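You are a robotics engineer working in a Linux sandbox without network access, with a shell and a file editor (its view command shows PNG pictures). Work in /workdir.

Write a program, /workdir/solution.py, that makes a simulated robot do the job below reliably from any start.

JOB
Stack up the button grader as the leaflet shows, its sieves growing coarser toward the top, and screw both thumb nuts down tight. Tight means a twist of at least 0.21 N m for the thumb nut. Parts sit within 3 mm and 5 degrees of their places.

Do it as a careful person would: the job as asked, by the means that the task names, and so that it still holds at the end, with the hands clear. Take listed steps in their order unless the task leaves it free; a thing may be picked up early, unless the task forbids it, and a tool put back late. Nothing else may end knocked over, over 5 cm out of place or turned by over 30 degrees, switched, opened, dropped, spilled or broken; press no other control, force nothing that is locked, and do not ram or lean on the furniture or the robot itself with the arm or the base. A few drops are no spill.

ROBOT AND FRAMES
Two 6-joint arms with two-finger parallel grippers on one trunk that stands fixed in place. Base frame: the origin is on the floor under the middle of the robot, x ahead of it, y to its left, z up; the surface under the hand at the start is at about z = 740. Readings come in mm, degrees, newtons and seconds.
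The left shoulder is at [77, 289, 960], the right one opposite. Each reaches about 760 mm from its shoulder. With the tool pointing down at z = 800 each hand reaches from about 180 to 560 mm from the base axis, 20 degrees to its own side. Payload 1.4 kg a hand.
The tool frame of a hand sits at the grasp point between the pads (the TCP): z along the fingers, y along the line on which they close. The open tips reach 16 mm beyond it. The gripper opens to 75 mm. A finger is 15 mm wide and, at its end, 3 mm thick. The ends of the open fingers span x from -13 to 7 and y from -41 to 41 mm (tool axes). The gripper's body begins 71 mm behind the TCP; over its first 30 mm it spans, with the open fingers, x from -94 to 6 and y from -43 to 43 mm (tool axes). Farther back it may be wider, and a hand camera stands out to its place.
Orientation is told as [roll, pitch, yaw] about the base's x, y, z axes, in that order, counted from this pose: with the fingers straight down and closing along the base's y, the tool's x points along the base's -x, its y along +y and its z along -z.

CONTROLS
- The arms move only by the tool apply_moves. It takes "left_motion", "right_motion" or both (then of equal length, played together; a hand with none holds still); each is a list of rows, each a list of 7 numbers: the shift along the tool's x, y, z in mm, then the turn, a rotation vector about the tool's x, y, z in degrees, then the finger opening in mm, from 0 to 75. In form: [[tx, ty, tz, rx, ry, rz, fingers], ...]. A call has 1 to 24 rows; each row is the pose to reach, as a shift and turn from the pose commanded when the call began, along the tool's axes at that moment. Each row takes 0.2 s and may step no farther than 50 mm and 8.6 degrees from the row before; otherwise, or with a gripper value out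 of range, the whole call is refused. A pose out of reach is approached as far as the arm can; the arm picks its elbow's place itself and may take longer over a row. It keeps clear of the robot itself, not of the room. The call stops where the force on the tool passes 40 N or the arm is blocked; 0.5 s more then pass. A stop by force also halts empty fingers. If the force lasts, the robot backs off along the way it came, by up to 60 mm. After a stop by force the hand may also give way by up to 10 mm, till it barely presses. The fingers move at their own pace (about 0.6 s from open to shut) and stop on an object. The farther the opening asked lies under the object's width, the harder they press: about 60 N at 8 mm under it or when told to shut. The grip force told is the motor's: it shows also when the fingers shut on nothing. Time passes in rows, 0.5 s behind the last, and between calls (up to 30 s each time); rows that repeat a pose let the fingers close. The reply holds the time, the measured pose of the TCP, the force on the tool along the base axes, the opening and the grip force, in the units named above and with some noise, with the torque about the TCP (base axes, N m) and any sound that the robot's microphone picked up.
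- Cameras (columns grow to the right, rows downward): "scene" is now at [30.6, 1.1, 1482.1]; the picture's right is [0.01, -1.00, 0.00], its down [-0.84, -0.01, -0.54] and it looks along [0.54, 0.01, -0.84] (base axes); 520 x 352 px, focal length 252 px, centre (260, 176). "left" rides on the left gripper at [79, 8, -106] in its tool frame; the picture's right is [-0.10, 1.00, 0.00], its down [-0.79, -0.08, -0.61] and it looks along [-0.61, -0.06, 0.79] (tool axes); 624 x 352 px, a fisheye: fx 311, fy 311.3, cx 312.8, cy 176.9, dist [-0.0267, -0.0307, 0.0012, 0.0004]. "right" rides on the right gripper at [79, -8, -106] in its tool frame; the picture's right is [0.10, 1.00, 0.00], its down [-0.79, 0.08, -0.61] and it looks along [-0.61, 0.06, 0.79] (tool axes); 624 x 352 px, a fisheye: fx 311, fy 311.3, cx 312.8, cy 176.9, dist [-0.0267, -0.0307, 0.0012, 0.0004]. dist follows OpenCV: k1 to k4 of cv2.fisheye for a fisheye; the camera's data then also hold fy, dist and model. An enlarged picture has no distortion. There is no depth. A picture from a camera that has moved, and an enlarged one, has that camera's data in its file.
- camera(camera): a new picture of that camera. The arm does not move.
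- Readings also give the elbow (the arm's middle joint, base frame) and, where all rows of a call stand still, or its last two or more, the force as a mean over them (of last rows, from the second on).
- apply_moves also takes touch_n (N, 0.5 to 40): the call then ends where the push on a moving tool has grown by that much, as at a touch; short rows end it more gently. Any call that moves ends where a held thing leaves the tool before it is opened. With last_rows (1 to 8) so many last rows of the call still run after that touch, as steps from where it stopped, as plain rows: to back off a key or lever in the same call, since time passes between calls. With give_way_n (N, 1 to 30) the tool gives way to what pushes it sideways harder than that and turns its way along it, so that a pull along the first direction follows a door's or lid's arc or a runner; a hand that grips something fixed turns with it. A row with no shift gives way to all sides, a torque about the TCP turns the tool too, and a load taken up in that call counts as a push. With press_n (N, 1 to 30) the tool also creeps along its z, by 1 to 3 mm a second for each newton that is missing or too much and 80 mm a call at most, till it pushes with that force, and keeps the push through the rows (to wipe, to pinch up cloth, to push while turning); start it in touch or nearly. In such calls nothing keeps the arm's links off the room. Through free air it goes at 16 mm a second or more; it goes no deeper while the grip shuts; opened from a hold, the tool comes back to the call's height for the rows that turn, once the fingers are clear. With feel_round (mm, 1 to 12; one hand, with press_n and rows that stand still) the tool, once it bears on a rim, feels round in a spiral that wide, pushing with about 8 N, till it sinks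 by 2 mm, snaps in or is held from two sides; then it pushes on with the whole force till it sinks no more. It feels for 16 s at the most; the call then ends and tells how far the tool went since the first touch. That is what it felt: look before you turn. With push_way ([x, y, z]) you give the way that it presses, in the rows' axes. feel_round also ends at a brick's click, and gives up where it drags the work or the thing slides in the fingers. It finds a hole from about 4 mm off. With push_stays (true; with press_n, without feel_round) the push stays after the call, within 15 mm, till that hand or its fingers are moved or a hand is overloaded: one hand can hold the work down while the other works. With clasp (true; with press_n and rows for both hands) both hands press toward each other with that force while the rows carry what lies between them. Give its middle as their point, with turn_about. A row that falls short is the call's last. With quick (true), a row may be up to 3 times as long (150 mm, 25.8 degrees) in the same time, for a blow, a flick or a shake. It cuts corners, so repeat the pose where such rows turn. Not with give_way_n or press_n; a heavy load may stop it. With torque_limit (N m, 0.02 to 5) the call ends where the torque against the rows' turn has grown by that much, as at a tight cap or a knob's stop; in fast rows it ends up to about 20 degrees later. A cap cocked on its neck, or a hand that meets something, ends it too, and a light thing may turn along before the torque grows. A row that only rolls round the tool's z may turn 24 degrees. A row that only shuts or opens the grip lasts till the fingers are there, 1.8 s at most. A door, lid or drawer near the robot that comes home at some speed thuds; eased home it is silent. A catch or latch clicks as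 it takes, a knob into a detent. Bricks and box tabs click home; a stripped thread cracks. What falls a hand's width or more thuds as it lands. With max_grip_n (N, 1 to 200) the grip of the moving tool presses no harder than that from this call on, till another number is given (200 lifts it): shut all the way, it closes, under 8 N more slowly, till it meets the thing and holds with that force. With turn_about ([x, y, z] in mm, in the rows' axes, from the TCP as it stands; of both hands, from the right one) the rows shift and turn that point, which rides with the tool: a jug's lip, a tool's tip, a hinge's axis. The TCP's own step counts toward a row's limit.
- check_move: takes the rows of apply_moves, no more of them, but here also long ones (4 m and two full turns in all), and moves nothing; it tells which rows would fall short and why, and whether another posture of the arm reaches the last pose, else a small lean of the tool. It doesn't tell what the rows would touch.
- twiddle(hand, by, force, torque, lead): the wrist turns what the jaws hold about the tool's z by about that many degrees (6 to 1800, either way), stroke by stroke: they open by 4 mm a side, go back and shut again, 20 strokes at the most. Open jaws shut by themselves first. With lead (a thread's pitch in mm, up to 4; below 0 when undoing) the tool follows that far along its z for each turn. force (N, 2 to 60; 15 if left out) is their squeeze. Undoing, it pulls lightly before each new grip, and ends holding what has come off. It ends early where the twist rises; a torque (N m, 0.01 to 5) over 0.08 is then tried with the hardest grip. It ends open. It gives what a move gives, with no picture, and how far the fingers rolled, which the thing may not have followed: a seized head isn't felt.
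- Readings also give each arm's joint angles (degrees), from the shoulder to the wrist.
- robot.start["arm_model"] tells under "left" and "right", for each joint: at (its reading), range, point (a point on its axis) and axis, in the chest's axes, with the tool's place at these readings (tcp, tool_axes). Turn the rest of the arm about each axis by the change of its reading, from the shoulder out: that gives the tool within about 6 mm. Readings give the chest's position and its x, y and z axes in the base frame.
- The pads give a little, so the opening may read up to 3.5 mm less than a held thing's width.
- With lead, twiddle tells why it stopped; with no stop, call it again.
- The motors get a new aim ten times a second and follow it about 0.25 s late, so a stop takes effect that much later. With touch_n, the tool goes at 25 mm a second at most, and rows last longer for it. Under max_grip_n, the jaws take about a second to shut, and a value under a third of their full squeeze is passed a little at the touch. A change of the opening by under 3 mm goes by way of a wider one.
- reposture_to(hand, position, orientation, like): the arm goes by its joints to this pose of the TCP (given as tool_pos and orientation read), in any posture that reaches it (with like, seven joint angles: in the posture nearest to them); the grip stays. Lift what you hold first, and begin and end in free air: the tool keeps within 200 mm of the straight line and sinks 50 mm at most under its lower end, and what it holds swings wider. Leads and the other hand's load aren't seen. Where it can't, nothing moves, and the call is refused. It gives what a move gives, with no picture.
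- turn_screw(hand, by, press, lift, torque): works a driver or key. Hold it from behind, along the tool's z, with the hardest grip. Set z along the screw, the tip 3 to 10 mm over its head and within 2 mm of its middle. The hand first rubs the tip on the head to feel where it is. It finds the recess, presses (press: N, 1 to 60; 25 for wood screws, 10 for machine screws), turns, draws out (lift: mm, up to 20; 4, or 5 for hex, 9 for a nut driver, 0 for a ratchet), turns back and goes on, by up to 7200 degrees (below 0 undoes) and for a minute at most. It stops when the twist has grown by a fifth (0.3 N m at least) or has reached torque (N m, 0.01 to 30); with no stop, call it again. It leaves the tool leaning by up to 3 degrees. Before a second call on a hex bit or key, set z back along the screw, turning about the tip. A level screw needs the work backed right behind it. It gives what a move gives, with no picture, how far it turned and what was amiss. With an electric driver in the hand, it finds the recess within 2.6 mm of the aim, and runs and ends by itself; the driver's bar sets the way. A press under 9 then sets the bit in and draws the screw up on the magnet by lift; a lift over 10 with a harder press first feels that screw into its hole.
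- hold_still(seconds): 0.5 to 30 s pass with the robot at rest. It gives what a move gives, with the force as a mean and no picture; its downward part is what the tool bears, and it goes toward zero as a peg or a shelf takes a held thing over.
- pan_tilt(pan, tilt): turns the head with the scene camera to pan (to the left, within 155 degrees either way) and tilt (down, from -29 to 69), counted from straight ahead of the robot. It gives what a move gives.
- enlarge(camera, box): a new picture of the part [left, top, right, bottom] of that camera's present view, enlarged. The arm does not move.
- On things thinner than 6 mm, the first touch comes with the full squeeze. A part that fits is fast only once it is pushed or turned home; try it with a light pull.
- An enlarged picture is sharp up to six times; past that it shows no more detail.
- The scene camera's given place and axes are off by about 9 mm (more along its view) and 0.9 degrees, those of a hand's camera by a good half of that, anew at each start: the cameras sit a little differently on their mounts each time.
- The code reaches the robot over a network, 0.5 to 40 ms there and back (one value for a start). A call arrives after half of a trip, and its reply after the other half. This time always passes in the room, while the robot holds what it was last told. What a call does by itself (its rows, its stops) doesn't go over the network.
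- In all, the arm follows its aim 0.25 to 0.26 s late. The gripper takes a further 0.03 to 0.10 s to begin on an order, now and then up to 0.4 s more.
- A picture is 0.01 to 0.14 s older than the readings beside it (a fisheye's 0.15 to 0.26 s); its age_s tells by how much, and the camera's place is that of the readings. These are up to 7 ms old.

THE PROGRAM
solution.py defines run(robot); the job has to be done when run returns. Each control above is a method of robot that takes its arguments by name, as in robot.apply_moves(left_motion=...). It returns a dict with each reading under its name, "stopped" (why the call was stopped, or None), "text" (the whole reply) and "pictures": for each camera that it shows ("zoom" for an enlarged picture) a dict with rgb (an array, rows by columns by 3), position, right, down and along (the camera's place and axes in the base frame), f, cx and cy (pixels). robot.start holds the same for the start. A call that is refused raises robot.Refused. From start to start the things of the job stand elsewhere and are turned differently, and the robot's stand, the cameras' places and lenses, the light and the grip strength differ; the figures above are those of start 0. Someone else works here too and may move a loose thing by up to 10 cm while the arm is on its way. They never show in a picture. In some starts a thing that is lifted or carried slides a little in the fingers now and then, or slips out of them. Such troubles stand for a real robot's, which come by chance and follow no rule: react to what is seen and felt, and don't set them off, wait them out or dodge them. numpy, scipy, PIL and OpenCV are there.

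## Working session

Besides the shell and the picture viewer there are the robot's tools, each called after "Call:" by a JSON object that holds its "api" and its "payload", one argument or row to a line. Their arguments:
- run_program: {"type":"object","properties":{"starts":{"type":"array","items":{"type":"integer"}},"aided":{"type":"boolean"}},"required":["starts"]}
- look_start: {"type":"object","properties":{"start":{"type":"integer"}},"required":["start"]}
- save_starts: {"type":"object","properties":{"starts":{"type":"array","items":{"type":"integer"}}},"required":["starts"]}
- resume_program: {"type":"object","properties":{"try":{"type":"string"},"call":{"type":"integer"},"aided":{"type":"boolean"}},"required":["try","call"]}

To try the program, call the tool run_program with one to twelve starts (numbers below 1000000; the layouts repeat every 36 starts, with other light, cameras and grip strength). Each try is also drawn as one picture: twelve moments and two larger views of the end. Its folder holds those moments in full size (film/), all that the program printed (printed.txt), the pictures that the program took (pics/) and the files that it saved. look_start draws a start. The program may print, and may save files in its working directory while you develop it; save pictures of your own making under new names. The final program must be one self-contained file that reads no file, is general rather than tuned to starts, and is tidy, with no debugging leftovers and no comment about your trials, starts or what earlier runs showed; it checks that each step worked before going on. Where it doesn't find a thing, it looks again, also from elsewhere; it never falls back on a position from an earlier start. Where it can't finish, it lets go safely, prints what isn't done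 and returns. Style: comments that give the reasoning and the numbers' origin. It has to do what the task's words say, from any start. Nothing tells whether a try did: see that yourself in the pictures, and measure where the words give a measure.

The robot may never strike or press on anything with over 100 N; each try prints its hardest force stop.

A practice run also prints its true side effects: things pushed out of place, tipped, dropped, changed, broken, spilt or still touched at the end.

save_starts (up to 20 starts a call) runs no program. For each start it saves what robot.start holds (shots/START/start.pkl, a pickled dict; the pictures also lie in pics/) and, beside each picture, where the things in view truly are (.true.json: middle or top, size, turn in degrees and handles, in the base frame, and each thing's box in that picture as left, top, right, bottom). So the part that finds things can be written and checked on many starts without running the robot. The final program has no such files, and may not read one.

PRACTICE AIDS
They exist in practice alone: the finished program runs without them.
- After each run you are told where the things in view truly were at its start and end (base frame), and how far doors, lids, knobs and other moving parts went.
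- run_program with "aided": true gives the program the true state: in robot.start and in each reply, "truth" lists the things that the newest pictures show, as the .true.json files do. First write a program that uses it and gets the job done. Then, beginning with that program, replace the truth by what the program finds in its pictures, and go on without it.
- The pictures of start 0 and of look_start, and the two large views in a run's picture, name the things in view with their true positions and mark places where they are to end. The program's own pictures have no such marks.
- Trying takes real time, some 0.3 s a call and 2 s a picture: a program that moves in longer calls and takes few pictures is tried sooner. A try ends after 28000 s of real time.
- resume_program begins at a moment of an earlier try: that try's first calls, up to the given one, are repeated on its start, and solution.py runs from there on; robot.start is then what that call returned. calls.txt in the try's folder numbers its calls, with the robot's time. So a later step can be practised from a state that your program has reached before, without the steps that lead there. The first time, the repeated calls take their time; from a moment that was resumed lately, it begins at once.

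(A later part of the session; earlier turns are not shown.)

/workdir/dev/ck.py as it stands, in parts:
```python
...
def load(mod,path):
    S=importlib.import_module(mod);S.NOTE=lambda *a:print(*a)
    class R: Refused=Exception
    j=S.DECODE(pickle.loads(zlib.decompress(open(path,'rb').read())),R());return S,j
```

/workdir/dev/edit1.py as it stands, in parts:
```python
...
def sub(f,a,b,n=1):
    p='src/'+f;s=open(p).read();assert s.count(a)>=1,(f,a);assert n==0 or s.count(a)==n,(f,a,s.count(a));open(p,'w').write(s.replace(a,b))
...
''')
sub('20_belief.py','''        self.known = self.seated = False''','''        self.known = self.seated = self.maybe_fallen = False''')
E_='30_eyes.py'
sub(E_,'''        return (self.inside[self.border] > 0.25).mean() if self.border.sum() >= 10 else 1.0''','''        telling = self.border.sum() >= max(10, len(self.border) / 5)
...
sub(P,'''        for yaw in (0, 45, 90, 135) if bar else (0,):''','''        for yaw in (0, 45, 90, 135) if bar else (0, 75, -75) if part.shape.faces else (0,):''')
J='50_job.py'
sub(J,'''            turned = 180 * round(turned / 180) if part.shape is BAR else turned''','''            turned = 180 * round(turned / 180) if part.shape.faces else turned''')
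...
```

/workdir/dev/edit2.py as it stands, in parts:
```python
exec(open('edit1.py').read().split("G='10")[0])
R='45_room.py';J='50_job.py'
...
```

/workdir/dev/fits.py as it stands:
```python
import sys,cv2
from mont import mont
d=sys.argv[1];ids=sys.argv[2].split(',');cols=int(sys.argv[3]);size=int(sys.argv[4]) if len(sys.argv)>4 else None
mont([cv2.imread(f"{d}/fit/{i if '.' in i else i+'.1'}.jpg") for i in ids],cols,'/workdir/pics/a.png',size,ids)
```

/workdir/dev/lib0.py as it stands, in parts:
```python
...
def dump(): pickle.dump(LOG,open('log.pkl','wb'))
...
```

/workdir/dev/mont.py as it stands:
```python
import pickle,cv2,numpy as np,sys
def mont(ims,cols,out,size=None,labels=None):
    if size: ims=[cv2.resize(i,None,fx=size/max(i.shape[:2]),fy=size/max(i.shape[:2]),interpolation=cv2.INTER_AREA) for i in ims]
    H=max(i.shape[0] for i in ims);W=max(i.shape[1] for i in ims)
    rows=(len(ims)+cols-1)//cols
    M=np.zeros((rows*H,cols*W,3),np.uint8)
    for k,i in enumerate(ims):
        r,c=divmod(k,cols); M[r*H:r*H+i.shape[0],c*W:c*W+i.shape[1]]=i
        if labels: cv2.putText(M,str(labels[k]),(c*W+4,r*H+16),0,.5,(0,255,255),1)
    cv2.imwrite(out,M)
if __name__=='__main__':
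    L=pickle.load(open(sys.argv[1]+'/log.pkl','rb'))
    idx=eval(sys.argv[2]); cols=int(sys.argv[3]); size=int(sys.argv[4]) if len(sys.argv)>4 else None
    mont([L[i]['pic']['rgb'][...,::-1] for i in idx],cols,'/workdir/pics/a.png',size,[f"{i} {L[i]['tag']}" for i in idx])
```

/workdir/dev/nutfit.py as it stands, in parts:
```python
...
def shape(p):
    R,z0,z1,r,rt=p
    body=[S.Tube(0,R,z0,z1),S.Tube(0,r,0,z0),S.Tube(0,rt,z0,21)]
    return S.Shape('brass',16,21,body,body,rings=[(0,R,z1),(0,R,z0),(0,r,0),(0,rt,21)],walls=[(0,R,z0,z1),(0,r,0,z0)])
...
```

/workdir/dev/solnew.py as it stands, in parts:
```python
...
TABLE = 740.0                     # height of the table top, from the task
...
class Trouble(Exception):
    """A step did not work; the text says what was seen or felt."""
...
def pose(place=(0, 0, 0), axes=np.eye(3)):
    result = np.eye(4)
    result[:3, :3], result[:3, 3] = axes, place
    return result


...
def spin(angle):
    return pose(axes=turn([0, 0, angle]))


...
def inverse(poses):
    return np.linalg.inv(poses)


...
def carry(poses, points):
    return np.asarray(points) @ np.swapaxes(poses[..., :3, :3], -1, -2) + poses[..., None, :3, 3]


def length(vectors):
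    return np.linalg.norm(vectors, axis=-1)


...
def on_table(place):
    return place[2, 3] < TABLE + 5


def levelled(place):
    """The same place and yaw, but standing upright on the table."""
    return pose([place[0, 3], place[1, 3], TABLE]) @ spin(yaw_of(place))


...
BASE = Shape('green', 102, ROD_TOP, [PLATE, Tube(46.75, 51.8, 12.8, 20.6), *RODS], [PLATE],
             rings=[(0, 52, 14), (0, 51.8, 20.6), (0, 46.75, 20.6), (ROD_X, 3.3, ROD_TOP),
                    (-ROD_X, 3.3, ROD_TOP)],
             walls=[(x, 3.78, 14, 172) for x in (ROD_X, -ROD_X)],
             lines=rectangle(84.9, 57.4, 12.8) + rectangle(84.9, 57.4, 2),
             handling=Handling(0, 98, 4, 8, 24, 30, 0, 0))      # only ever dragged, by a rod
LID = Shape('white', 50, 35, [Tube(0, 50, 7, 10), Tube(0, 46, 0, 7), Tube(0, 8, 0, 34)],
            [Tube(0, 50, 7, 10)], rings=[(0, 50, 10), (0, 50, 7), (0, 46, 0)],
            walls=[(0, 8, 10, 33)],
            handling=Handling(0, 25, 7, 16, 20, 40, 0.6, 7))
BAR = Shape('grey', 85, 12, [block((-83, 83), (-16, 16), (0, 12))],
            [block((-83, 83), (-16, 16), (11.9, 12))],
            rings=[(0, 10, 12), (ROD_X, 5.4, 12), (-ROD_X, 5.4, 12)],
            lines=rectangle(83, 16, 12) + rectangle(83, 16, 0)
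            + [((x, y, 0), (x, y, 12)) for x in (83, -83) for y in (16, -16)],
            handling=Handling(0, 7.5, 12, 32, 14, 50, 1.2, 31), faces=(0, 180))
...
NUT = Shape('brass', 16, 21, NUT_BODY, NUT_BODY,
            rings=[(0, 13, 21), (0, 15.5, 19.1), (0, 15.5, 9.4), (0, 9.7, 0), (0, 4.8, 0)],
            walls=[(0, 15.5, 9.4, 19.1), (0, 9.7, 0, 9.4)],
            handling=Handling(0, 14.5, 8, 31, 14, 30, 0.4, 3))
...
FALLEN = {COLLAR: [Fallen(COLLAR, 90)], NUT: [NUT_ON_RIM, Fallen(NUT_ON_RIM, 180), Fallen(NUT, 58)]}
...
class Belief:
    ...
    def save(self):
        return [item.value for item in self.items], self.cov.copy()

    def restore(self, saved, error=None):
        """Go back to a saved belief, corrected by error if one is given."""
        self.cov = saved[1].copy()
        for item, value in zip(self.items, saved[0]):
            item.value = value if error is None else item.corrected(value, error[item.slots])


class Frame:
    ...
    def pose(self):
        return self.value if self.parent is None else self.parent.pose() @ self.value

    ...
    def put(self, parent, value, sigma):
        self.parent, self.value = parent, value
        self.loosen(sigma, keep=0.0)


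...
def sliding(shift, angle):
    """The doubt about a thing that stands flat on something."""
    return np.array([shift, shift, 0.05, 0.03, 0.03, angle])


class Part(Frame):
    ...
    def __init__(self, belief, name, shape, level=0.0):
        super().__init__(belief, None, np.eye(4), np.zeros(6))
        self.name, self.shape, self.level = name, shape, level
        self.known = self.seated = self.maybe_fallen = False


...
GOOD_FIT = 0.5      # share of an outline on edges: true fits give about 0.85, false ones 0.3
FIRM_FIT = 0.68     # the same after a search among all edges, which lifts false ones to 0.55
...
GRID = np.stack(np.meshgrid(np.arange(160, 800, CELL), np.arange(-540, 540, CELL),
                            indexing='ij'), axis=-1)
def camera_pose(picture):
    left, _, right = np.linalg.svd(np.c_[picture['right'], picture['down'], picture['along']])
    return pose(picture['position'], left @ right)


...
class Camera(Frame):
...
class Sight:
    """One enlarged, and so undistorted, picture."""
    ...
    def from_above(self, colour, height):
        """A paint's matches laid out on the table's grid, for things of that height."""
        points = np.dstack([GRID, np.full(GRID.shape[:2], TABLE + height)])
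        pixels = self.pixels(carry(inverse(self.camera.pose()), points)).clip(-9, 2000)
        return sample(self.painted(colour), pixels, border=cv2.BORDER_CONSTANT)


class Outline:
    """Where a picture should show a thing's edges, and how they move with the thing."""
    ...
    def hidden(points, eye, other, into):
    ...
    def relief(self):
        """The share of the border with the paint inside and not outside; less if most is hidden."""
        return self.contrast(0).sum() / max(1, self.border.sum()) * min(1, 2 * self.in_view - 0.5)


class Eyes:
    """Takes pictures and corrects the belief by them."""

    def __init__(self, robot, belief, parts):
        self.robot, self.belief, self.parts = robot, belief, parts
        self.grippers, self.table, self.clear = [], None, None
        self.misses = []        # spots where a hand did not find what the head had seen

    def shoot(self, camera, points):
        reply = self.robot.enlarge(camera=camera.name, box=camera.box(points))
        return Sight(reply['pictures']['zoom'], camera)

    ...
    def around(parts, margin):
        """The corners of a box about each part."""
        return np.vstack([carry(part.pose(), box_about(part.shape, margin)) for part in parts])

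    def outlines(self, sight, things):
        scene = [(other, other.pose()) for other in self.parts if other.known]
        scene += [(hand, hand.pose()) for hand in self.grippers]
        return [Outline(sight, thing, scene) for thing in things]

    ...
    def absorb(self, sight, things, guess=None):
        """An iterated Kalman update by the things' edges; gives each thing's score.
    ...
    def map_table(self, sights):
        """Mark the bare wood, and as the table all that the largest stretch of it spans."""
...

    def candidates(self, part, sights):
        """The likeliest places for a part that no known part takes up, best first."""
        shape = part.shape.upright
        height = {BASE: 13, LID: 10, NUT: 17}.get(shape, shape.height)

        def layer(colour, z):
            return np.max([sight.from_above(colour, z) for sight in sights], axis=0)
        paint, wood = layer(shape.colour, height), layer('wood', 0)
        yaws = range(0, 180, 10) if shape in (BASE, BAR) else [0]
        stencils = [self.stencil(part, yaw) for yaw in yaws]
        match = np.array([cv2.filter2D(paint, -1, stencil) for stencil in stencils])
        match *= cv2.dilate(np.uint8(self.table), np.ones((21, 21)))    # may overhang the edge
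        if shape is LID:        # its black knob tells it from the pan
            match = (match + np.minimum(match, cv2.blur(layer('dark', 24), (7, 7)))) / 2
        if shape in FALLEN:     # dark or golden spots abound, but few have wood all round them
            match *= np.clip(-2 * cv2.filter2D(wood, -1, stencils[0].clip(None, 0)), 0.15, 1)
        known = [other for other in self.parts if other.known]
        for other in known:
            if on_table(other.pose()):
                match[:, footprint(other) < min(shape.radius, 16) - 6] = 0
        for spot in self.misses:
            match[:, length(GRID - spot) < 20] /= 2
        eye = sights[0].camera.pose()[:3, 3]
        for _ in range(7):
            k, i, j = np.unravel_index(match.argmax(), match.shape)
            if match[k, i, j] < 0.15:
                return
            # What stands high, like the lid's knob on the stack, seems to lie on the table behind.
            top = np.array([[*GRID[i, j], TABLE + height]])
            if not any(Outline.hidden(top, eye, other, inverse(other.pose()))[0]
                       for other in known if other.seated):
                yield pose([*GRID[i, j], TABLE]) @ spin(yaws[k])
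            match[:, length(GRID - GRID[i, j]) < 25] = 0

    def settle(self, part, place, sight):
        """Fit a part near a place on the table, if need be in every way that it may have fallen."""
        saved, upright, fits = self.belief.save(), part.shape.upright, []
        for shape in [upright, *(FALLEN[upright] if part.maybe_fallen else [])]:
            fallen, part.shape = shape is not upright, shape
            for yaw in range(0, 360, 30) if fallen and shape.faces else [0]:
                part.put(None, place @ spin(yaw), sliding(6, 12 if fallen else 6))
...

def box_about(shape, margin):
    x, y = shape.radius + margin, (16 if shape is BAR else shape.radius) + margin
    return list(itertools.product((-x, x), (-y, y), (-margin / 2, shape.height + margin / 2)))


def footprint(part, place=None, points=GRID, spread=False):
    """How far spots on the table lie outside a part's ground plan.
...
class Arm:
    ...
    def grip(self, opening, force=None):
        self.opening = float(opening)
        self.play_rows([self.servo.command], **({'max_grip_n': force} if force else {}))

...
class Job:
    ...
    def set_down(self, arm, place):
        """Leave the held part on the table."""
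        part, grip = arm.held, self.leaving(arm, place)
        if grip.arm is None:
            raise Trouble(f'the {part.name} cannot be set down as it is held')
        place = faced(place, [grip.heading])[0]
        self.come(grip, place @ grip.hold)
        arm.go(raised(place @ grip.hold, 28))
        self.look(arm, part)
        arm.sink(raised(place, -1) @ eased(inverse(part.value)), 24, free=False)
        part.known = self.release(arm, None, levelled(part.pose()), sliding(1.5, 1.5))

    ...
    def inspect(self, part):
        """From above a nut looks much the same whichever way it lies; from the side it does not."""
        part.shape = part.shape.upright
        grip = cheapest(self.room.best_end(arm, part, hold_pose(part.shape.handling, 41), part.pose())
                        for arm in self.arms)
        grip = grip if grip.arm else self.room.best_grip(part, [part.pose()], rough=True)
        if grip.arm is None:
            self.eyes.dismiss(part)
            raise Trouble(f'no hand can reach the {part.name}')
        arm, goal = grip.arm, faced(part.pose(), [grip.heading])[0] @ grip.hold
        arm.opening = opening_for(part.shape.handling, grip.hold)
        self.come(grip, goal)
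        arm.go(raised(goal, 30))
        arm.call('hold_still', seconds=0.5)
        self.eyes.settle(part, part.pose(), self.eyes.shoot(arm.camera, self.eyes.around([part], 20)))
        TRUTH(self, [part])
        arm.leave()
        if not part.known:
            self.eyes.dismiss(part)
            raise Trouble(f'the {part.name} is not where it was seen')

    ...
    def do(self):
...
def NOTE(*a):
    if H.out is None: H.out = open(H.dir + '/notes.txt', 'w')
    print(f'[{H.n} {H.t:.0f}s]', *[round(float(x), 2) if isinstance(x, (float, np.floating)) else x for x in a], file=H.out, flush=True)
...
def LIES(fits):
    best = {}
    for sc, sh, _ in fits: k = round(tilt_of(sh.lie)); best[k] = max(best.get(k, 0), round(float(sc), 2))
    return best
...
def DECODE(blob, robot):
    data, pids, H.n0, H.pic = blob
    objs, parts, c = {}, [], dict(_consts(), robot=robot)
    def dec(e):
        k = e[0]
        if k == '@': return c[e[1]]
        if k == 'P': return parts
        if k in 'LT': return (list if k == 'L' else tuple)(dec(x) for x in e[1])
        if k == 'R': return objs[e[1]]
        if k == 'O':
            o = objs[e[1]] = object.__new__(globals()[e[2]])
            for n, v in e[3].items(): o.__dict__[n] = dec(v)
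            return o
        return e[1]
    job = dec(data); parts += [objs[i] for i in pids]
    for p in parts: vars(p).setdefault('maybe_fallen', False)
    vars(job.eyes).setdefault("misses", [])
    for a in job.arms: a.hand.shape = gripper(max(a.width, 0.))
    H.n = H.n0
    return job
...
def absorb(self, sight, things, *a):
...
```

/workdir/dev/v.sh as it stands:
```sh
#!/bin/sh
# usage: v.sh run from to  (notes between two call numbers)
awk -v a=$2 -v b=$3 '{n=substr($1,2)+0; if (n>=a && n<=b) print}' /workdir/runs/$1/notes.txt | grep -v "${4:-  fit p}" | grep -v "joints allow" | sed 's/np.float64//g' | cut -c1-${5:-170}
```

View /workdir/pics/a.png

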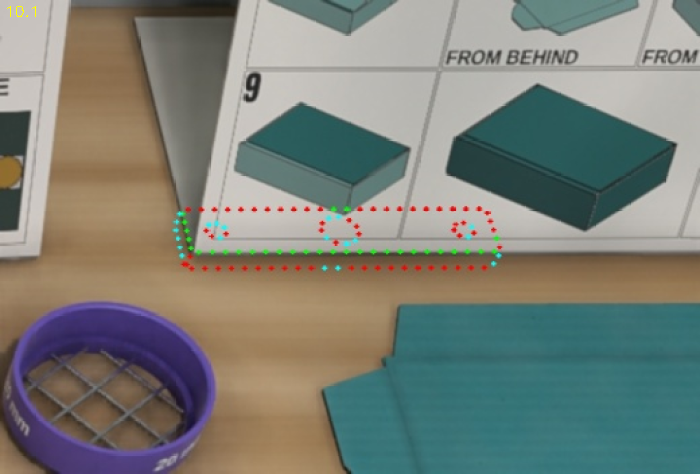

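```bash
cd /workdir/dev; cat > mk_surveys.py <<'EOF'
import pickle,glob,os
for d in sorted(glob.glob('/workdir/runs/0[23]*')):
    o='/workdir/snaps/s_'+os.path.basename(d)+'.pkl'
    if os.path.basename(d)<'027' or '029' in d or os.path.exists(o) or not os.path.exists(d+'/log.pkl'): continue
    s,l=pickle.load(open(d+'/log.pkl','rb'));pickle.dump((s,l[:60]),open(o,'wb'))
EOF
python3 mk_surveys.py; ls ../snaps/s_* | wc -l; cat > t_survey.py <<'EOF'
import sys,pickle,glob,importlib,numpy as np,cv2
S=importlib.import_module(sys.argv[1]);S.NOTE=lambda *a:0;S.Eyes.absorb=S._absorb
TN={'base':'grader base','lid':'grader lid'}
for f in sorted(glob.glob('/workdir/snaps/s_*.pkl'))[int(sys.argv[2])::2]:
    start,log=pickle.load(open(f,'rb'))
    class R: Refused=Exception
    R.start=start;j=S.Job(R())
    pic=[r for n,k,r in log if n=='camera'][0]['pictures']['scene']
    cam=S.Camera(j.belief,'scene',pic,None,S.camera_pose(pic),[6,6,10,.7,.7,.7])
    zs=[r for n,k,r in log if n=='enlarge'];sights=[S.Sight(r['pictures']['zoom'],cam) for r in zs[:6]]
    T={}
    for r in [start]+zs[:6]:
        for t in r.get('truth',[]): T[(t['name'],tuple(np.round(t['centre'],-1)))]=t
    if not T: continue
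    j.eyes.map_table(sights);out=[]
    for p in sorted(j.parts,key=lambda p:(p.shape is not S.LID,-p.shape.radius)):
        ts=[t for t in T.values() if t['name']==TN.get(p.name,p.name)];best=None;row=[]
        for c in j.eyes.candidates(p,sights):
            d=min(S.length(c[:2,3]-t['centre'][:2]) for t in ts)
            row.append((S.MATCH[0],d<35,c))
        tr=[r for r in row if r[1]];fa=[r for r in row if not r[1]]
        a=tr[0][0] if tr else 0;b=fa[0][0] if fa else 0
        if a<0.4 or a-b<0.15: out.append(f"{p.name[:4]} {a:.2f}/{b:.2f}"+(f"@{fa[0][2][0,3]:.0f},{fa[0][2][1,3]:.0f}" if fa else ''))
        if tr: p.value=tr[0][2];p.known=True
    print(f[17:-4],' '.join(out),flush=True)
EOF
mk(){ cat src/*.py harness.py | sed 's/                yield pose(\[\*GRID\[i, j\], TABLE\])/                MATCH[0]=match[k,i,j]; yield pose([*GRID[i, j], TABLE])/' > solnew.py; echo "MATCH=[0]" >> solnew.py; }; mk; export OMP_NUM_THREADS=1; python3 t_survey.py solnew 0 > /tmp/s0.txt 2>&1 & python3 t_survey.py solnew 1 > /tmp/s1.txt 2>&1; wait; sort /tmp/s0.txt /tmp/s1.txt; grep -h "settle" ../runs/03[01]*/notes.txt ../runs/028*/notes.txt | awk '$1 ~ /^\[[12][0-9]$/' | sed 's/.*settle //' | awk -F'[{:}]' '{n[$1]++; v=$3+0; if(!($1 in m)||v<m[$1])m[$1]=v; s[$1]+=v} END{for(k in n)print k,n[k],m[k],s[k]/n[k]}'
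```

```text
40
027_start39 
027_start40 
027_start41 
027_start42 
027_start43 
027_start44 
027_start45 
027_start47 
027_start49 clam 0.93/0.80@798,-24
027_start51 
027_start52 clam 0.81/0.72@798,66
027_start55 
028_start40 
028_start45 
028_start55 
028_start72 
028_start73 clam 0.82/0.78@798,-388
028_start74 clam 0.82/0.68@798,206
028_start78 clam 0.93/0.87@798,-84
028_start82 
028_start84 
028_start86 
028_start89 
028_start90 pink 0.00/0.80@580,144
030_start111 
030_start113 clam 0.82/0.69@700,-240
030_start115 
030_start116 
030_start119 
030_start121 
030_start123 
030_start124 
031_start109 
031_start113 clam 0.82/0.69@700,-240
031_start116 
031_start119 
031_start121 
031_start123 
031_start124 
031_start126 clam 0.86/0.72@798,-316
pink sieve  16 0.79 0.84125
lid  16 0.62 0.87125
thumb nut  32 0.72 0.7825
orange sieve  16 0.83 0.865625
clamp bar  16 0.5 0.94875
catch pan  16 0.9 0.916875
collar  32 0.73 0.914688
purple sieve  16 0.8 0.845
base  16 0.91 0.958125
teal sieve  16 0.78 0.84625
```

```bash
cd /workdir/dev; sed 's/\[int(sys.argv\[2\])::2\]:/:\n    if sys.argv[2] not in f: continue/; s/if a<0.4 or a-b<0.15:/print(p.name,[(round(float(m),2),t,c[:2,3]) for m,t,c in row])\n        if 0:/' t_survey.py > t_survey1.py; python3 t_survey1.py solnew 031_start109 | sed 's/np.//g; s/array//g' | cut -c1-260;  python3 t_survey1.py solnew 028_start90 | grep pink | sed 's/np.//g; s/array//g' | cut -c1-260; grep -m1 "err base" ../runs/028_start90/notes.txt
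```

```text
lid [(0.95, True_, ([492., 132.])), (0.31, False_, ([ 380., -312.])), (0.27, False_, ([ 798., -198.])), (0.26, False_, ([798., -74.])), (0.26, False_, ([798.,  34.])), (0.26, False_, ([798., 106.])), (0.25, False_, ([ 390., -288.]))]
base [(0.95, True_, ([ 556., -102.])), (0.65, False_, ([ 574., -120.])), (0.65, True_, ([536., -86.])), (0.56, False_, ([ 552., -132.])), (0.53, False_, ([ 594., -136.])), (0.5, True_, ([516., -70.])), (0.5, True_, ([ 534., -114.]))]
clamp bar [(0.84, True_, ([408., -86.])), (0.67, True_, ([ 404., -112.])), (0.67, True_, ([412., -60.])), (0.55, False_, ([768.,  62.])), (0.53, False_, ([ 788., -450.])), (0.53, False_, ([ 778., -200.])), (0.52, False_, ([ 400., -138.]))]
catch pan [(0.92, True_, ([ 366., -298.])), (0.49, False_, ([ 798., -392.])), (0.46, True_, ([ 358., -274.])), (0.42, False_, ([ 390., -290.])), (0.41, False_, ([218.,  24.])), (0.37, False_, ([746.,  34.])), (0.36, False_, ([ 236., -440.]))]
pink sieve [(0.66, True_, ([642.,  98.])), (0.29, True_, ([668., 102.]))]
teal sieve [(0.79, True_, ([ 496., -312.]))]
orange sieve [(0.67, True_, ([330., 114.]))]
purple sieve [(0.69, True_, ([ 656., -298.])), (0.15, False_, ([ 716., -332.]))]
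thumb nut [(0.89, True_, ([ 336., -120.])), (0.88, True_, ([340., -52.]))]
thumb nut [(0.88, True_, ([340., -52.]))]
collar [(0.98, True_, ([492.,  26.])), (0.94, True_, ([ 270., -190.])), (0.5, False_, ([252.,  82.])), (0.4, False_, ([798., 208.])), (0.37, False_, ([254., 198.])), (0.31, False_, ([250., 168.])), (0.29, False_, ([630., 208.]))]
collar [(0.94, True_, ([ 270., -190.])), (0.5, False_, ([252.,  82.])), (0.4, False_, ([798., 208.])), (0.37, False_, ([254., 198.])), (0.31, False_, ([250., 168.])), (0.29, False_, ([630., 208.])), (0.28, False_, ([256., 116.]))]
031_start109 
pink sieve [(0.8, False_, ([580., 144.]))]
[22 4s]   err base(-23.0,-12.9,-0.5) catc(-24.8,-11.1,0.5) pink(-20.8,-13.9,0.5) teal(-24.8,-12.5,0.5) oran(-20.3,-11.1,0.5) purp(-25.3,-13.6,0.5) lid(-21.0,-12.7,0.5) clam(-23.0,-12.2,-0.0) coll(-23.0,-11.3,0.0) coll(-21.4,-11.1,-0.0) thum(-21.0,-12.0,0.5) thum(-23.3,-10.5,0.5)
```

```bash
cd /workdir/dev; cat > t_re.py <<'EOF'
import sys,pickle,os,importlib,numpy as np
S=importlib.import_module(sys.argv[1])
class Done(BaseException): pass
class Fake:
    class Refused(Exception): pass
    def __init__(s,d): s.start,s.log=pickle.load(open(d,'rb'));s.i=0
    def __getattr__(s,name):
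        def f(**k):
            if s.i>=int(sys.argv[3]) or s.log[s.i][0]!=name: raise Done()
            print(s.i,name,k.get('box'),s.log[s.i][1].get('box'))
            r=s.log[s.i][2];s.i+=1
            return r
        return f
S.NOTE=lambda *a:print(*a);S.Eyes.absorb=S._absorb
_c=S.Eyes.candidates
def c(self,p,s):
    for q in _c(self,p,s): print('   cand',p.name,S.MATCH[0],q[:2,3]); yield q
S.Eyes.candidates=c
try: S.Job(Fake('/workdir/snaps/s_'+sys.argv[2]+'.pkl')).do()
except Done: pass
EOF
python3 t_re.py solnew 031_start109 13 | tail -32 | cut -c1-200
```

```text
   cand lid 0.2680272 [ 798. -198.]
   cand lid 0.25991166 [798. -74.]
   cand lid 0.25908157 [798.  34.]
   cand lid 0.25592023 [798. 106.]
   cand lid 0.25411004 [ 390. -288.]
10 enlarge [180.50209479190104, 135.98100976928782, 267.1687614585677, 194.6476764359545] [180.50209479190104, 135.98100976928782, 267.1687614585677, 194.6476764359545]
settle lid {0: 0.9}
   cand base 0.9466999 [548. -98.]
   cand base 0.6476801 [ 568. -114.]
   cand base 0.6307596 [530. -80.]
   cand base 0.55544364 [ 546. -128.]
   cand base 0.52598256 [ 588. -130.]
   cand base 0.5001684 [ 526. -110.]
   cand base 0.49671695 [570. -86.]
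11 enlarge [235.08531101634168, 83.96533736424607, 345.38338102037727, 197.13418550821558] [235.08531101634168, 83.96533736424607, 345.38338102037727, 197.13418550821558]
settle base {0: 0.97}
   cand clamp bar 0.9068965 [ 770. -444.]
   cand clamp bar 0.8534846 [ 770. -540.]
   cand clamp bar 0.8425431 [402. -82.]
   cand clamp bar 0.8110288 [ 770. -478.]
   cand clamp bar 0.8099337 [ 770. -504.]
   cand clamp bar 0.76947486 [ 770. -418.]
   cand clamp bar 0.7475993 [762. -12.]
12 enlarge [318.84164911627056, 81.89162833149055, 405.5083157829372, 140.5582949981572] [318.84164911627056, 81.89162833149055, 405.5083157829372, 140.5582949981572]
settle clamp bar {0: 0.5}
   cand catch pan 0.90944386 [ 360. -292.]
   cand catch pan 0.47114828 [ 358. -266.]
   cand catch pan 0.44189546 [ 382. -280.]
   cand catch pan 0.42555904 [218.  26.]
   cand catch pan 0.38177848 [386. 226.]
   cand catch pan 0.36767605 [748.  94.]
   cand catch pan 0.35578954 [734.  32.]
```

```bash
cd /workdir/dev; cat > /tmp/e.py <<'EOF'
exec(open('edit1.py').read().split("G='10")[0])
E='30_eyes.py';J='50_job.py';B='20_belief.py'
s=open('src/'+E).read()
a=s.index("    def candidates(self, part, sights):");b=s.index("def box_about(")
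s=s[:a]+'''    def candidates(self, part, sights):
        """The likeliest places for a part that no known part takes up, best first."""
        shape, eye = part.shape.upright, sights[0].camera.pose()[:3, 3]
        height = {BASE: 13, LID: 10, NUT: 17}.get(shape, shape.height)

        def layer(colour, z):
            return np.max([sight.from_above(colour, z) for sight in sights], axis=0)

        paint, wood = layer(shape.colour, height), layer('wood', 0)
        yaws = range(0, 180, 10) if shape in (BASE, BAR) else [0]
        stencils = [self.stencil(part, yaw) for yaw in yaws]
        # Leaflets and shadows match some paints too, but they do not have wood all round them.
        match = np.array([cv2.filter2D(paint, -1, stencil)
                          * np.clip(-1.5 * cv2.filter2D(wood, -1, stencil.clip(None, 0)), 0.2, 1)
                          for stencil in stencils])
        match *= self.credit * cv2.dilate(np.uint8(self.table), np.ones((21, 21)))
        if shape is LID:        # its black knob tells it from the pan
            match = (match + np.minimum(match, cv2.blur(layer('dark', 24), (7, 7)))) / 2
        for other in self.parts:
            if other.known and on_table(other.pose()):
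                match[:, footprint(other) < min(shape.radius, 16) - 6] = 0
        for _ in range(7):
            k, i, j = np.unravel_index(match.argmax(), match.shape)
            if match[k, i, j] < 0.15:
                return
            place = pose([*GRID[i, j], TABLE]) @ spin(yaws[k])
            # What stands high, like the lid's knob on the stack, seems to lie on the table behind.
            if not any(Outline.hidden(np.array([[0, 0, height]]), carry(inverse(place), [eye])[0],
                                      other, inverse(other.pose()) @ place)
                       for other in self.parts if other.seated):
                yield place
            match[:, footprint(part, place) < 14] = 0

    def trials(self, part, place, sight):
        """Fits of a part near a place on the table, in every way that it may lie there."""
        saved, upright = self.belief.save(), part.shape.upright
        for shape in [upright, *(FALLEN[upright] if part.maybe_fallen else [])]:
            fallen, part.shape = shape is not upright, shape
            for yaw in range(0, 360, 30) if fallen and shape.faces else [0]:
                part.put(None, place @ spin(yaw), sliding(6, 12 if fallen else 6))
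                score = self.absorb(sight, [part])[part]
                if upright in FALLEN:
                    # So small an outline fits clutter by chance, so its paint must stand out too.
                    # The mean of both shares is over 0.65 for true fits, under 0.55 for false ones.
                    score = (score + self.outlines(sight, [part])[0].relief()) / 2 - 0.08
                yield Fit(score - 0.02 * fallen, shape, self.belief.save())
                self.belief.restore(saved)
        part.shape = upright

    def settle(self, part, views):
        """Try places in turn, each with its picture, till one fits firmly; keep the best fit."""
        best = None
        for place, sight in views:
            fits = list(self.trials(part, place, sight))
            NOTE('settle', part.name, place[:2, 3], LIES(fits))
            fit = max(fits, key=lambda fit: fit.score)
            # The likelier places come first, so a later one has to be clearly better.
            if fit.score >= (best.score + 0.15 if best else GOOD_FIT):
                best = fit
                if fit.score >= FIRM_FIT:
                    break
        part.known = best is not None
        if best:
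            part.shape, part.dismissed = best.shape, False
            self.belief.restore(best.belief)

    def dismiss(self, part):
        """Forget where a part is, and from now on trust less in what seems to lie there."""
        part.known, part.dismissed = False, True
        self.credit[footprint(part) < 10] /= 2

    def find(self, part, sights):
        """Try the likely places of a part and its last one, each in a close picture."""
        last, places = part.pose(), list(self.candidates(part, sights))
        if last[2, 3]:          # it has been seen before
            part.maybe_fallen = part.shape.upright in FALLEN
            places += [] if part.dismissed else [levelled(last)]
        # The base's two rods must not be taken for each other.
        places = [place @ spin(180 * (place[:3, 0] @ last[:3, 0] < 0)) for place in places]
        corners = box_about(part.shape, 25)
        self.settle(part, ((place, self.shoot(sights[0].camera, carry(place, corners)))
                           for place in places))


'''+s[b:]
open('src/'+E,'w').write(s)
sub(E,"""        self.misses = []        # spots where a hand did not find what the head had seen
""","""        self.credit = np.ones(GRID.shape[:2])
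""")
sub(E,'''class Eyes:
''','''Fit = namedtuple('Fit', 'score shape belief')


class Eyes:
''')
sub(B,"self.known = self.seated = self.maybe_fallen = False","self.known = self.seated = self.maybe_fallen = self.dismissed = False")
sub(J,"""        self.eyes.settle(part, part.pose(), self.eyes.shoot(arm.camera, self.eyes.around([part], 20)))
""","""        sight = self.eyes.shoot(arm.camera, self.eyes.around([part], 20))
        self.eyes.settle(part, [(part.pose(), sight)])
""")
sub(J,"""        if grip.arm is None:
            raise Trouble(f'no hand can bring the {part.name} to its seat')
""","""        if grip.arm is None:
            self.eyes.dismiss(part)
            raise Trouble(f'no hand can bring the {part.name} to its seat')
""")
EOF
python3 /tmp/e.py; sed -i 's/vars(job.eyes).setdefault("misses", \[\])/vars(job.eyes).setdefault("credit", np.ones(GRID.shape[:2]))\n    for p in parts: vars(p).setdefault("dismissed", False)/' harness.py
cat > mk.sh <<'EOF'
#!/bin/sh
cd /workdir/dev; cat src/*.py harness.py | sed 's/^                yield place$/                MATCH[0]=match[k,i,j]; yield place/' > solnew.py; echo "MATCH=[0]" >> solnew.py
EOF
chmod +x mk.sh; ./mk.sh; sed -i 's/d<35/d<45/' t_survey.py; sed -i 's/j.eyes.map_table(sights);out=\[\]/j.eyes.map_table(sights);out=[];cam.value=S.shifted(cam.value,np.random.default_rng(1).normal(size=3)*[8,8,0] if len(sys.argv)>3 else np.array([-7.,3,0]))/' t_survey.py;  export OMP_NUM_THREADS=1; python3 t_survey.py solnew 0 > /tmp/s0.txt 2>&1 & python3 t_survey.py solnew 1 > /tmp/s1.txt 2>&1; wait; sort /tmp/s0.txt /tmp/s1.txt | awk 'NF>1'; python3 t_find.py solnew | cut -c1-90; python3 t_re.py solnew 031_start109 13 | tail -16 | cut -c1-100
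```

```text
027_start47 clam 0.83/0.75@798,-372
027_start55 oran 0.40/0.00
028_start55 oran 0.39/0.00
028_start72 clam 0.92/0.91@798,-392
028_start90 clam 0.86/0.73@798,-346
030_start113 oran 0.39/0.00
030_start115 clam 0.90/0.77@798,-310
030_start119 clam 0.84/0.75@798,-380
031_start113 oran 0.39/0.00
031_start119 clam 0.84/0.75@798,-380
031_start126 clam 0.86/0.73@798,-314
111 362 coll [0, 90] *0.65(448,-204) 0.41(238,122) 0.41(238,162) 0.29(796,258) 0.24(240,24
111 472 coll [0] *0.96(450,110) 0.40(238,122) 0.40(238,162) 0.32(798,256) 0.24(240,244) 0.
111 576 thum [0, 90] *0.84(330,-156)
111 822 thum [59] *0.80(322,6)
113 406 coll [0, 90] *0.51(350,14) 0.31(184,-492) 0.22(182,352) 0.22(184,-454) 0.22(184,21
115 346 coll [0, 180] *0.92(382,46) 0.53(220,118) 0.38(226,162) 0.28(224,242) 0.21(780,262
115 418 coll [0] *0.97(418,-196) 0.53(220,118) 0.39(226,162) 0.26(224,242) 0.21(782,262) 0
115 492 thum [180, 0] *0.93(382,-150)
115 567 thum [180, 0] *0.90(424,14)
115 843 thum [90] *0.60(326,-132)
116 351 coll [0, 90] *0.45(398,-110) 0.39(222,178) 0.34(228,222) 0.25(226,302) 0.22(228,24
119 380 coll [0, 180] *0.95(298,112) 0.29(230,196) 0.29(230,84) 0.27(796,200) 0.25(232,114
119 479 coll [90] *0.87(448,-156) 0.32(228,82) 0.29(228,196) 0.26(792,200) 0.25(230,114) 0
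119 617 thum [90, 0] *0.51(450,-252)
119 656 thum [180, 0] *0.93(440,6)
119 982 thum [60] *0.74(348,-58)
121 411 coll [90, 0] *0.91(482,-142) 0.47(266,202) 0.36(264,272) 0.24(258,154) 0.21(266,24
121 547 coll [180] *0.96(452,58) 0.50(268,202) 0.34(266,280) 0.23(258,152) 0.22(266,254) 0
121 650 thum [90, 0] *0.82(428,132)
121 911 thum [90] *0.53(350,180)
123 338 coll [0, 90] *0.78(400,58) 0.34(242,166) 0.31(284,236) 0.31(282,280) 0.29(222,150)
123 407 coll [0, 0] *0.92(386,110) 0.33(242,166) 0.32(284,236) 0.30(286,312) 0.30(222,150)
123 489 coll [180] *0.92(406,-196) 0.34(284,236) 0.33(242,166) 0.30(222,150) 0.29(284,312)
123 567 thum [0, 90] *0.78(398,-82)
123 809 thum [90] *0.79(376,-12)
124 331 coll [90, 0] *0.51(498,-70) 0.35(238,194) 0.25(244,238) 0.17(218,178) *0.16(316,-1
   cand base 0.9466999 [548. -98.]
   cand base 0.2702349 [ 624. -162.]
   cand base 0.24040966 [472. -34.]
   cand base 0.1922241 [ 796. -180.]
   cand base 0.17208917 [ 252. -120.]
11 enlarge [235.08531101634168, 83.96533736424607, 345.38338102037727, 197.13418550821558] [235.0853
settle base [548. -98.] {0: 0.97}
   cand clamp bar 0.8425431 [402. -82.]
   cand clamp bar 0.76720995 [ 770. -440.]
   cand clamp bar 0.5939184 [ 768. -540.]
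   cand clamp bar 0.49857852 [760. -34.]
   cand clamp bar 0.4565667 [762.  66.]
   cand clamp bar 0.42078143 [ 766. -198.]
   cand clamp bar 0.36219314 [ 798. -164.]
12 enlarge [240.24129997047785, 157.12935540443974, 326.9079666371445, 215.79602207110642] [318.8416
settle clamp bar [402. -82.] {0: 0}
```

```bash
cd /workdir; grep -n "TROUBLE\|XD\|XM\|XF" runs/031_start116/notes.txt | cut -c1-150; for r in 119 121 126; do echo == $r; grep "TROUBLE\|XD\|XM\|XF\|settle base" runs/031_start$r/notes.txt | cut -c1-110; done
```

```text
527:[334 502s] XDROP collar 90 [328.  84.] 119.83
533:[345 523s] XMOVE [376. -12.] -172.83
549:[371 568s] XDONE
696:[492 783s] XDROP collar 90 [352. 228.] 85.0
697:[493 788s] XFALL 18.92
698:[497 798s] XDONE
782:[569 924s] XDROP thumb nut 58 [ 448. -132.] -40.51
783:[570 930s] XFALL 15.14
784:[574 937s] XDONE
1031:[778 1320s] XDROP thumb nut 90 [400. 252.] 65.68
1037:[788 1340s] XMOVE [424. -60.] 179.85
1054:[811 1373s] XDONE
1154:[875 1488s] TROUBLE the left arm stopped: stopped in row 1 (left hand): the force on the tool passed its limit at 40 N (the readings are from aft
1184:[885 1520s] TROUBLE the thumb nut is not where it was seen
1271:[930 1606s] TROUBLE the left arm stopped: stopped in row 10 (left hand): the arm was blocked (forearm on something outside); the commanded pose i
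1280:[937 1617s] TROUBLE the left arm stopped: stopped in row 3 (left hand): the arm was blocked; the commanded pose is now the measured one
1289:[944 1629s] TROUBLE the left arm stopped: stopped in row 9 (left hand): the arm was blocked (forearm on something outside); the commanded pose is
1438:[1017 1745s] TROUBLE the base is not where it was seen
1488:[1064 1823s] TROUBLE the base is not where it was seen
== 119
[12 4s] settle base {0: 0.96}
[96 158s] settle base {0: 0.95}
[360 569s] XDROP collar 90 [304. 132.] 59.45
[361 575s] XFALL 23.01
[365 585s] XDONE
[433 687s] XDROP collar 90 [ 424. -300.] -91.74
[444 708s] XDONE
[476 751s] TROUBLE the base is not where it was seen
[487 761s] settle base {0: 0.92}
[491 770s] TROUBLE the base is not where it was seen
[502 780s] settle base {0: 0.56}
[524 815s] settle base {0: 0.54}
[540 844s] TROUBLE the base is not where it was seen
[551 855s] settle base {0: 0.89}
[551 855s] TROUBLE the collar cannot be seated as it is held
[609 940s] XDROP thumb nut 58 [328.  12.] 122.38
[611 948s] XFALL 43.64
[615 954s] XDONE
[839 1357s] XDROP thumb nut 58 [352. 108.] 163.78
[849 1373s] XMOVE [448. 108.] 124.68
[871 1402s] XDONE
== 121
[12 4s] settle base {0: 0.99}
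[74 124s] settle base {0: 0.99}
[98 176s] settle base {0: 0.99}
[382 611s] XDROP collar 90 [424. -36.] 123.11
[384 618s] XFALL 43.33
[388 628s] XDONE
[459 746s] XDROP collar 90 [352. 156.] -98.68
[470 767s] XMOVE [472.  84.] 67.41
[494 812s] XDONE
[587 985s] TROUBLE the base is not where it was seen
[598 996s] settle base {0: 0.94}
[637 1060s] XDROP thumb nut 90 [ 400. -228.] 97.15
[639 1068s] XFALL 30.7
[643 1078s] XDONE
[893 1501s] XDROP thumb nut 90 [352.  84.] -131.7
[904 1522s] XDONE
== 126
[12 4s] settle base {0: 0.96}
[327 502s] XDROP collar 90 [ 448. -228.] -67.58
[328 508s] XFALL 28.42
[332 518s] XDONE
[404 638s] XDROP collar 90 [ 376. -132.] 9.15
[415 661s] XMOVE [352.  36.] 77.55
[424 685s] TROUBLE the collar is not where it was seen
[490 784s] XDROP thumb nut 58 [ 448. -204.] -113.86
[501 800s] XDONE
[743 1233s] XDROP thumb nut 58 [424. 156.] -102.05
[745 1240s] XFALL 34.24
[749 1246s] XDONE
[882 1488s] TROUBLE the base is not where it was seen
[893 1499s] settle base {0: 0.5}
[893 1499s] TROUBLE the thumb nut cannot be seated as it is held
[916 1544s] settle base {0: 0.9}
```

```bash
cd /workdir/dev; cat > tr.py <<'EOF'
# tr.py RUN from to name : truth of a thing whenever it changes
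import sys,pickle,numpy as np
s,l=pickle.load(open('/workdir/runs/'+sys.argv[1]+'/log.pkl','rb'));n=0;last=None
for name,k,r in l:
    if isinstance(r,str): continue
    n+=1
    if int(sys.argv[2])<=n<=int(sys.argv[3]) and r.get('truth'):
        t=[(t['name'][:6],[round(x) for x in t['centre']],round(t.get('yaw',0)),t.get('tilt')) for t in r['truth'] if any(w in t['name'] for w in sys.argv[4].split(','))]
        if t and t!=last: print(n,name,t);last=t
EOF
python3 tr.py 031_start119 300 560 base; ./v.sh 031_start119 452 552 "XXX" 130 | grep -v "coll=\|settle coll" | head -70
```

```text
300 apply_moves [('grader', [542, -62, 828], -61, 0)]
[454 717s] search: missing []
[454 717s]   err base(-8.7,-6.2,-0.0) catc(-8.8,-6.0,-0.1) pink(-10.0,-6.9,0.0) teal(-10.2,-8.3,-0.0) oran(-11.1,-9.5,-0.1) purp(-
[459 727s]   err coll(-10.3,-4.5,-0.0 t180)
[460 729s] PICK collar 0.69 right 35 ((0.0), 60, array([ 0.,  0., -0.]))
[468 738s]     landed [ 1.07  0.5  -0.58  0.09 -0.17 -0.16]
[469 740s] gripped collar 21.1 20.9 [ 1.08  1.04 -0.19  0.01  0.22 -0.05]
[469 740s]   err coll(-10.4,-3.8,-0.0 t180)
[472 743s]   fit p137.2 right f=1067 
[472 743s] in hand True [-1.25 -0.02  0.35 -0.33  1.33  0.23]
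[472 743s]   err coll(-9.6,-5.3,-0.1 t180)
[472 743s] place heading 16.0 0.05
[476 751s]   fit p138.1 right f=313 base=0.99
[476 751s]   fit p138.3 right f=313 teal=0.15 oran=0.12 purp=0.28 lid=0.30 clam=0.96
[476 751s]   fit p138.4 right f=313 clam=0.49
[476 751s] TROUBLE the base is not where it was seen
[476 751s] CHECKPOINT 476
[487 761s]   fit p145.1 scene f=707 base=0.92
[487 761s] settle base {0: 0.92}
[487 761s] search: missing []
[487 761s]   err base(-9.5,-6.9,-0.5) catc(-9.7,-6.5,-0.6) pink(-10.8,-7.4,-0.4) teal(-11.1,-8.9,-0.5) oran(-11.9,-10.1,-0.5) purp
[487 761s] place heading 48.0 0.28
[491 770s]   fit p146.1 right f=416 base=0.91
[491 770s] TROUBLE the base is not where it was seen
[491 770s] CHECKPOINT 491
[502 780s]   fit p153.1 scene f=690 base=0.56
[502 780s] settle base {0: 0.56}
[502 780s] search: missing []
[502 780s]   err base(-46.7,4.7,-0.5) catc(-47.4,3.9,-0.6) pink(-47.2,4.0,-0.4) teal(-48.7,2.3,-0.5) oran(-48.9,2.2,-0.5) purp(-49
[502 780s] relay collar 0.33 0.28 1 (array([400.,  60.]), 0.0)
[507 794s]   fit p154.2 right f=1071 
[512 800s] released collar True [-0.69 -0.46 -0.    0.   -0.   -0.  ]
[512 800s]   err base(-46.4,4.9,-0.5) coll(-10.3,-4.9,-0.0 t180)
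[524 815s]   fit p162.1 scene f=694 base=0.54
[524 815s] settle base {0: 0.54}
[524 815s] search: missing []
[524 815s]   err base(1.5,32.6,-0.5) catc(0.8,31.8,-0.6) pink(0.9,32.0,-0.4) teal(-0.6,30.2,-0.5) oran(-0.8,30.1,-0.5) purp(-0.9,3
[524 815s] PICK collar 0.42 right 20 ((40.0), 60, array([ 0.,  0., -0.]))
[533 834s]     landed [ 1.16  1.1   0.52  0.23 -0.34  0.18]
[534 835s] gripped collar 20.7 21.0 [ 0.68  0.22  0.73 -0.02 -0.21  0.09]
[534 835s]   err coll(-10.9,-4.1,-0.0 t180)
[537 838s]   fit p165.2 right f=1070 
[537 838s] in hand True [-1.32 -0.03 -0.44  0.09 -0.51 -0.03]
[537 838s]   err coll(-10.2,-4.2,1.0 t180)
[537 838s] place heading 24.0 0.24
[540 844s]   fit p166.1 right f=313 base=0.48
[540 844s]   fit p166.2 right f=313 base=0.51
[540 844s]   fit p166.3 right f=313 base=0.47
[540 844s]   fit p166.6 right f=313 
[540 844s]   fit p166.7 right f=313 base=0.65
[540 844s]   fit p166.8 right f=313 base=0.49
[540 844s] TROUBLE the base is not where it was seen
[540 844s] CHECKPOINT 540
[551 855s]   fit p173.1 scene f=797 base=0.89
[551 855s] settle base {0: 0.89}
[551 855s] search: missing []
[551 855s]   err base(-10.4,-5.2,-0.5) catc(-10.5,-4.9,-0.6) pink(-11.7,-5.7,-0.4) teal(-11.9,-7.2,-0.5) oran(-12.8,-8.4,-0.5) pur
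[551 855s] place heading 0 inf
[551 855s] TROUBLE the collar cannot be seated as it is held
[551 855s] CHECKPOINT 551
[551 855s] relay collar 0.98 0.97 1 (array([376., -36.]), 0.0)
```

```bash
cd /workdir/dev; ./v.sh 031_start119 476 476 XXX 150; ./v.sh 031_start119 491 491 XXX 150; ./v.sh 031_start121 587 587 XXX 150; ./v.sh 031_start126 882 882 XXX 150; python3 fits.py ../runs/031_start119 138.1,138.3,146.1,146.3 2 560
```

```text
[476 751s]   fit p138.1 right f=313 base=0.99
[476 751s]   fit p138.2 right f=313 coll=1.00
[476 751s]   fit p138.3 right f=313 teal=0.15 oran=0.12 purp=0.28 lid=0.30 clam=0.96
[476 751s]   fit p138.4 right f=313 clam=0.49
[476 751s] TROUBLE the base is not where it was seen
[476 751s] CHECKPOINT 476
[491 770s]   fit p146.1 right f=416 base=0.91
[491 770s]   fit p146.2 right f=416 coll=0.97
[491 770s]   fit p146.3 right f=416 teal=0.16 oran=0.17 purp=0.16 lid=0.36 clam=0.30 coll=1.00
[491 770s]   fit p146.4 right f=416 coll=0.90
[491 770s] TROUBLE the base is not where it was seen
[491 770s] CHECKPOINT 491
[587 985s]   fit p162.1 left f=313 base=0.79
[587 985s]   fit p162.2 left f=313 base=0.32
[587 985s]   fit p162.3 left f=313 base=0.79
[587 985s]   fit p162.4 left f=313 coll=0.91
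[587 985s]   fit p162.5 left f=313 lid=0.44 clam=0.26 coll=0.48
[587 985s]   fit p162.6 left f=313 
[587 985s] TROUBLE the base is not where it was seen
[587 985s] CHECKPOINT 587
[882 1488s]   fit p208.1 left f=371 base=0.37
[882 1488s]   fit p208.2 left f=371 base=0.43
[882 1488s]   fit p208.3 left f=371 base=0.62
[882 1488s]   fit p208.4 left f=371 thum=0.82
[882 1488s]   fit p208.5 left f=371 thum=0.82
[882 1488s]   fit p208.6 left f=371 thum=0.82
[882 1488s]   fit p208.7 left f=371 base=0.43 catc=0.31 pink=0.23 teal=0.20 purp=0.15 lid=0.23 clam=0.44 coll=0.73 coll=0.19 thum=0.43
[882 1488s]   fit p208.8 left f=371 coll=0.35
[882 1488s]   fit p208.9 left f=371 base=0.82
[882 1488s] TROUBLE the base is not where it was seen
[882 1488s] CHECKPOINT 882
```

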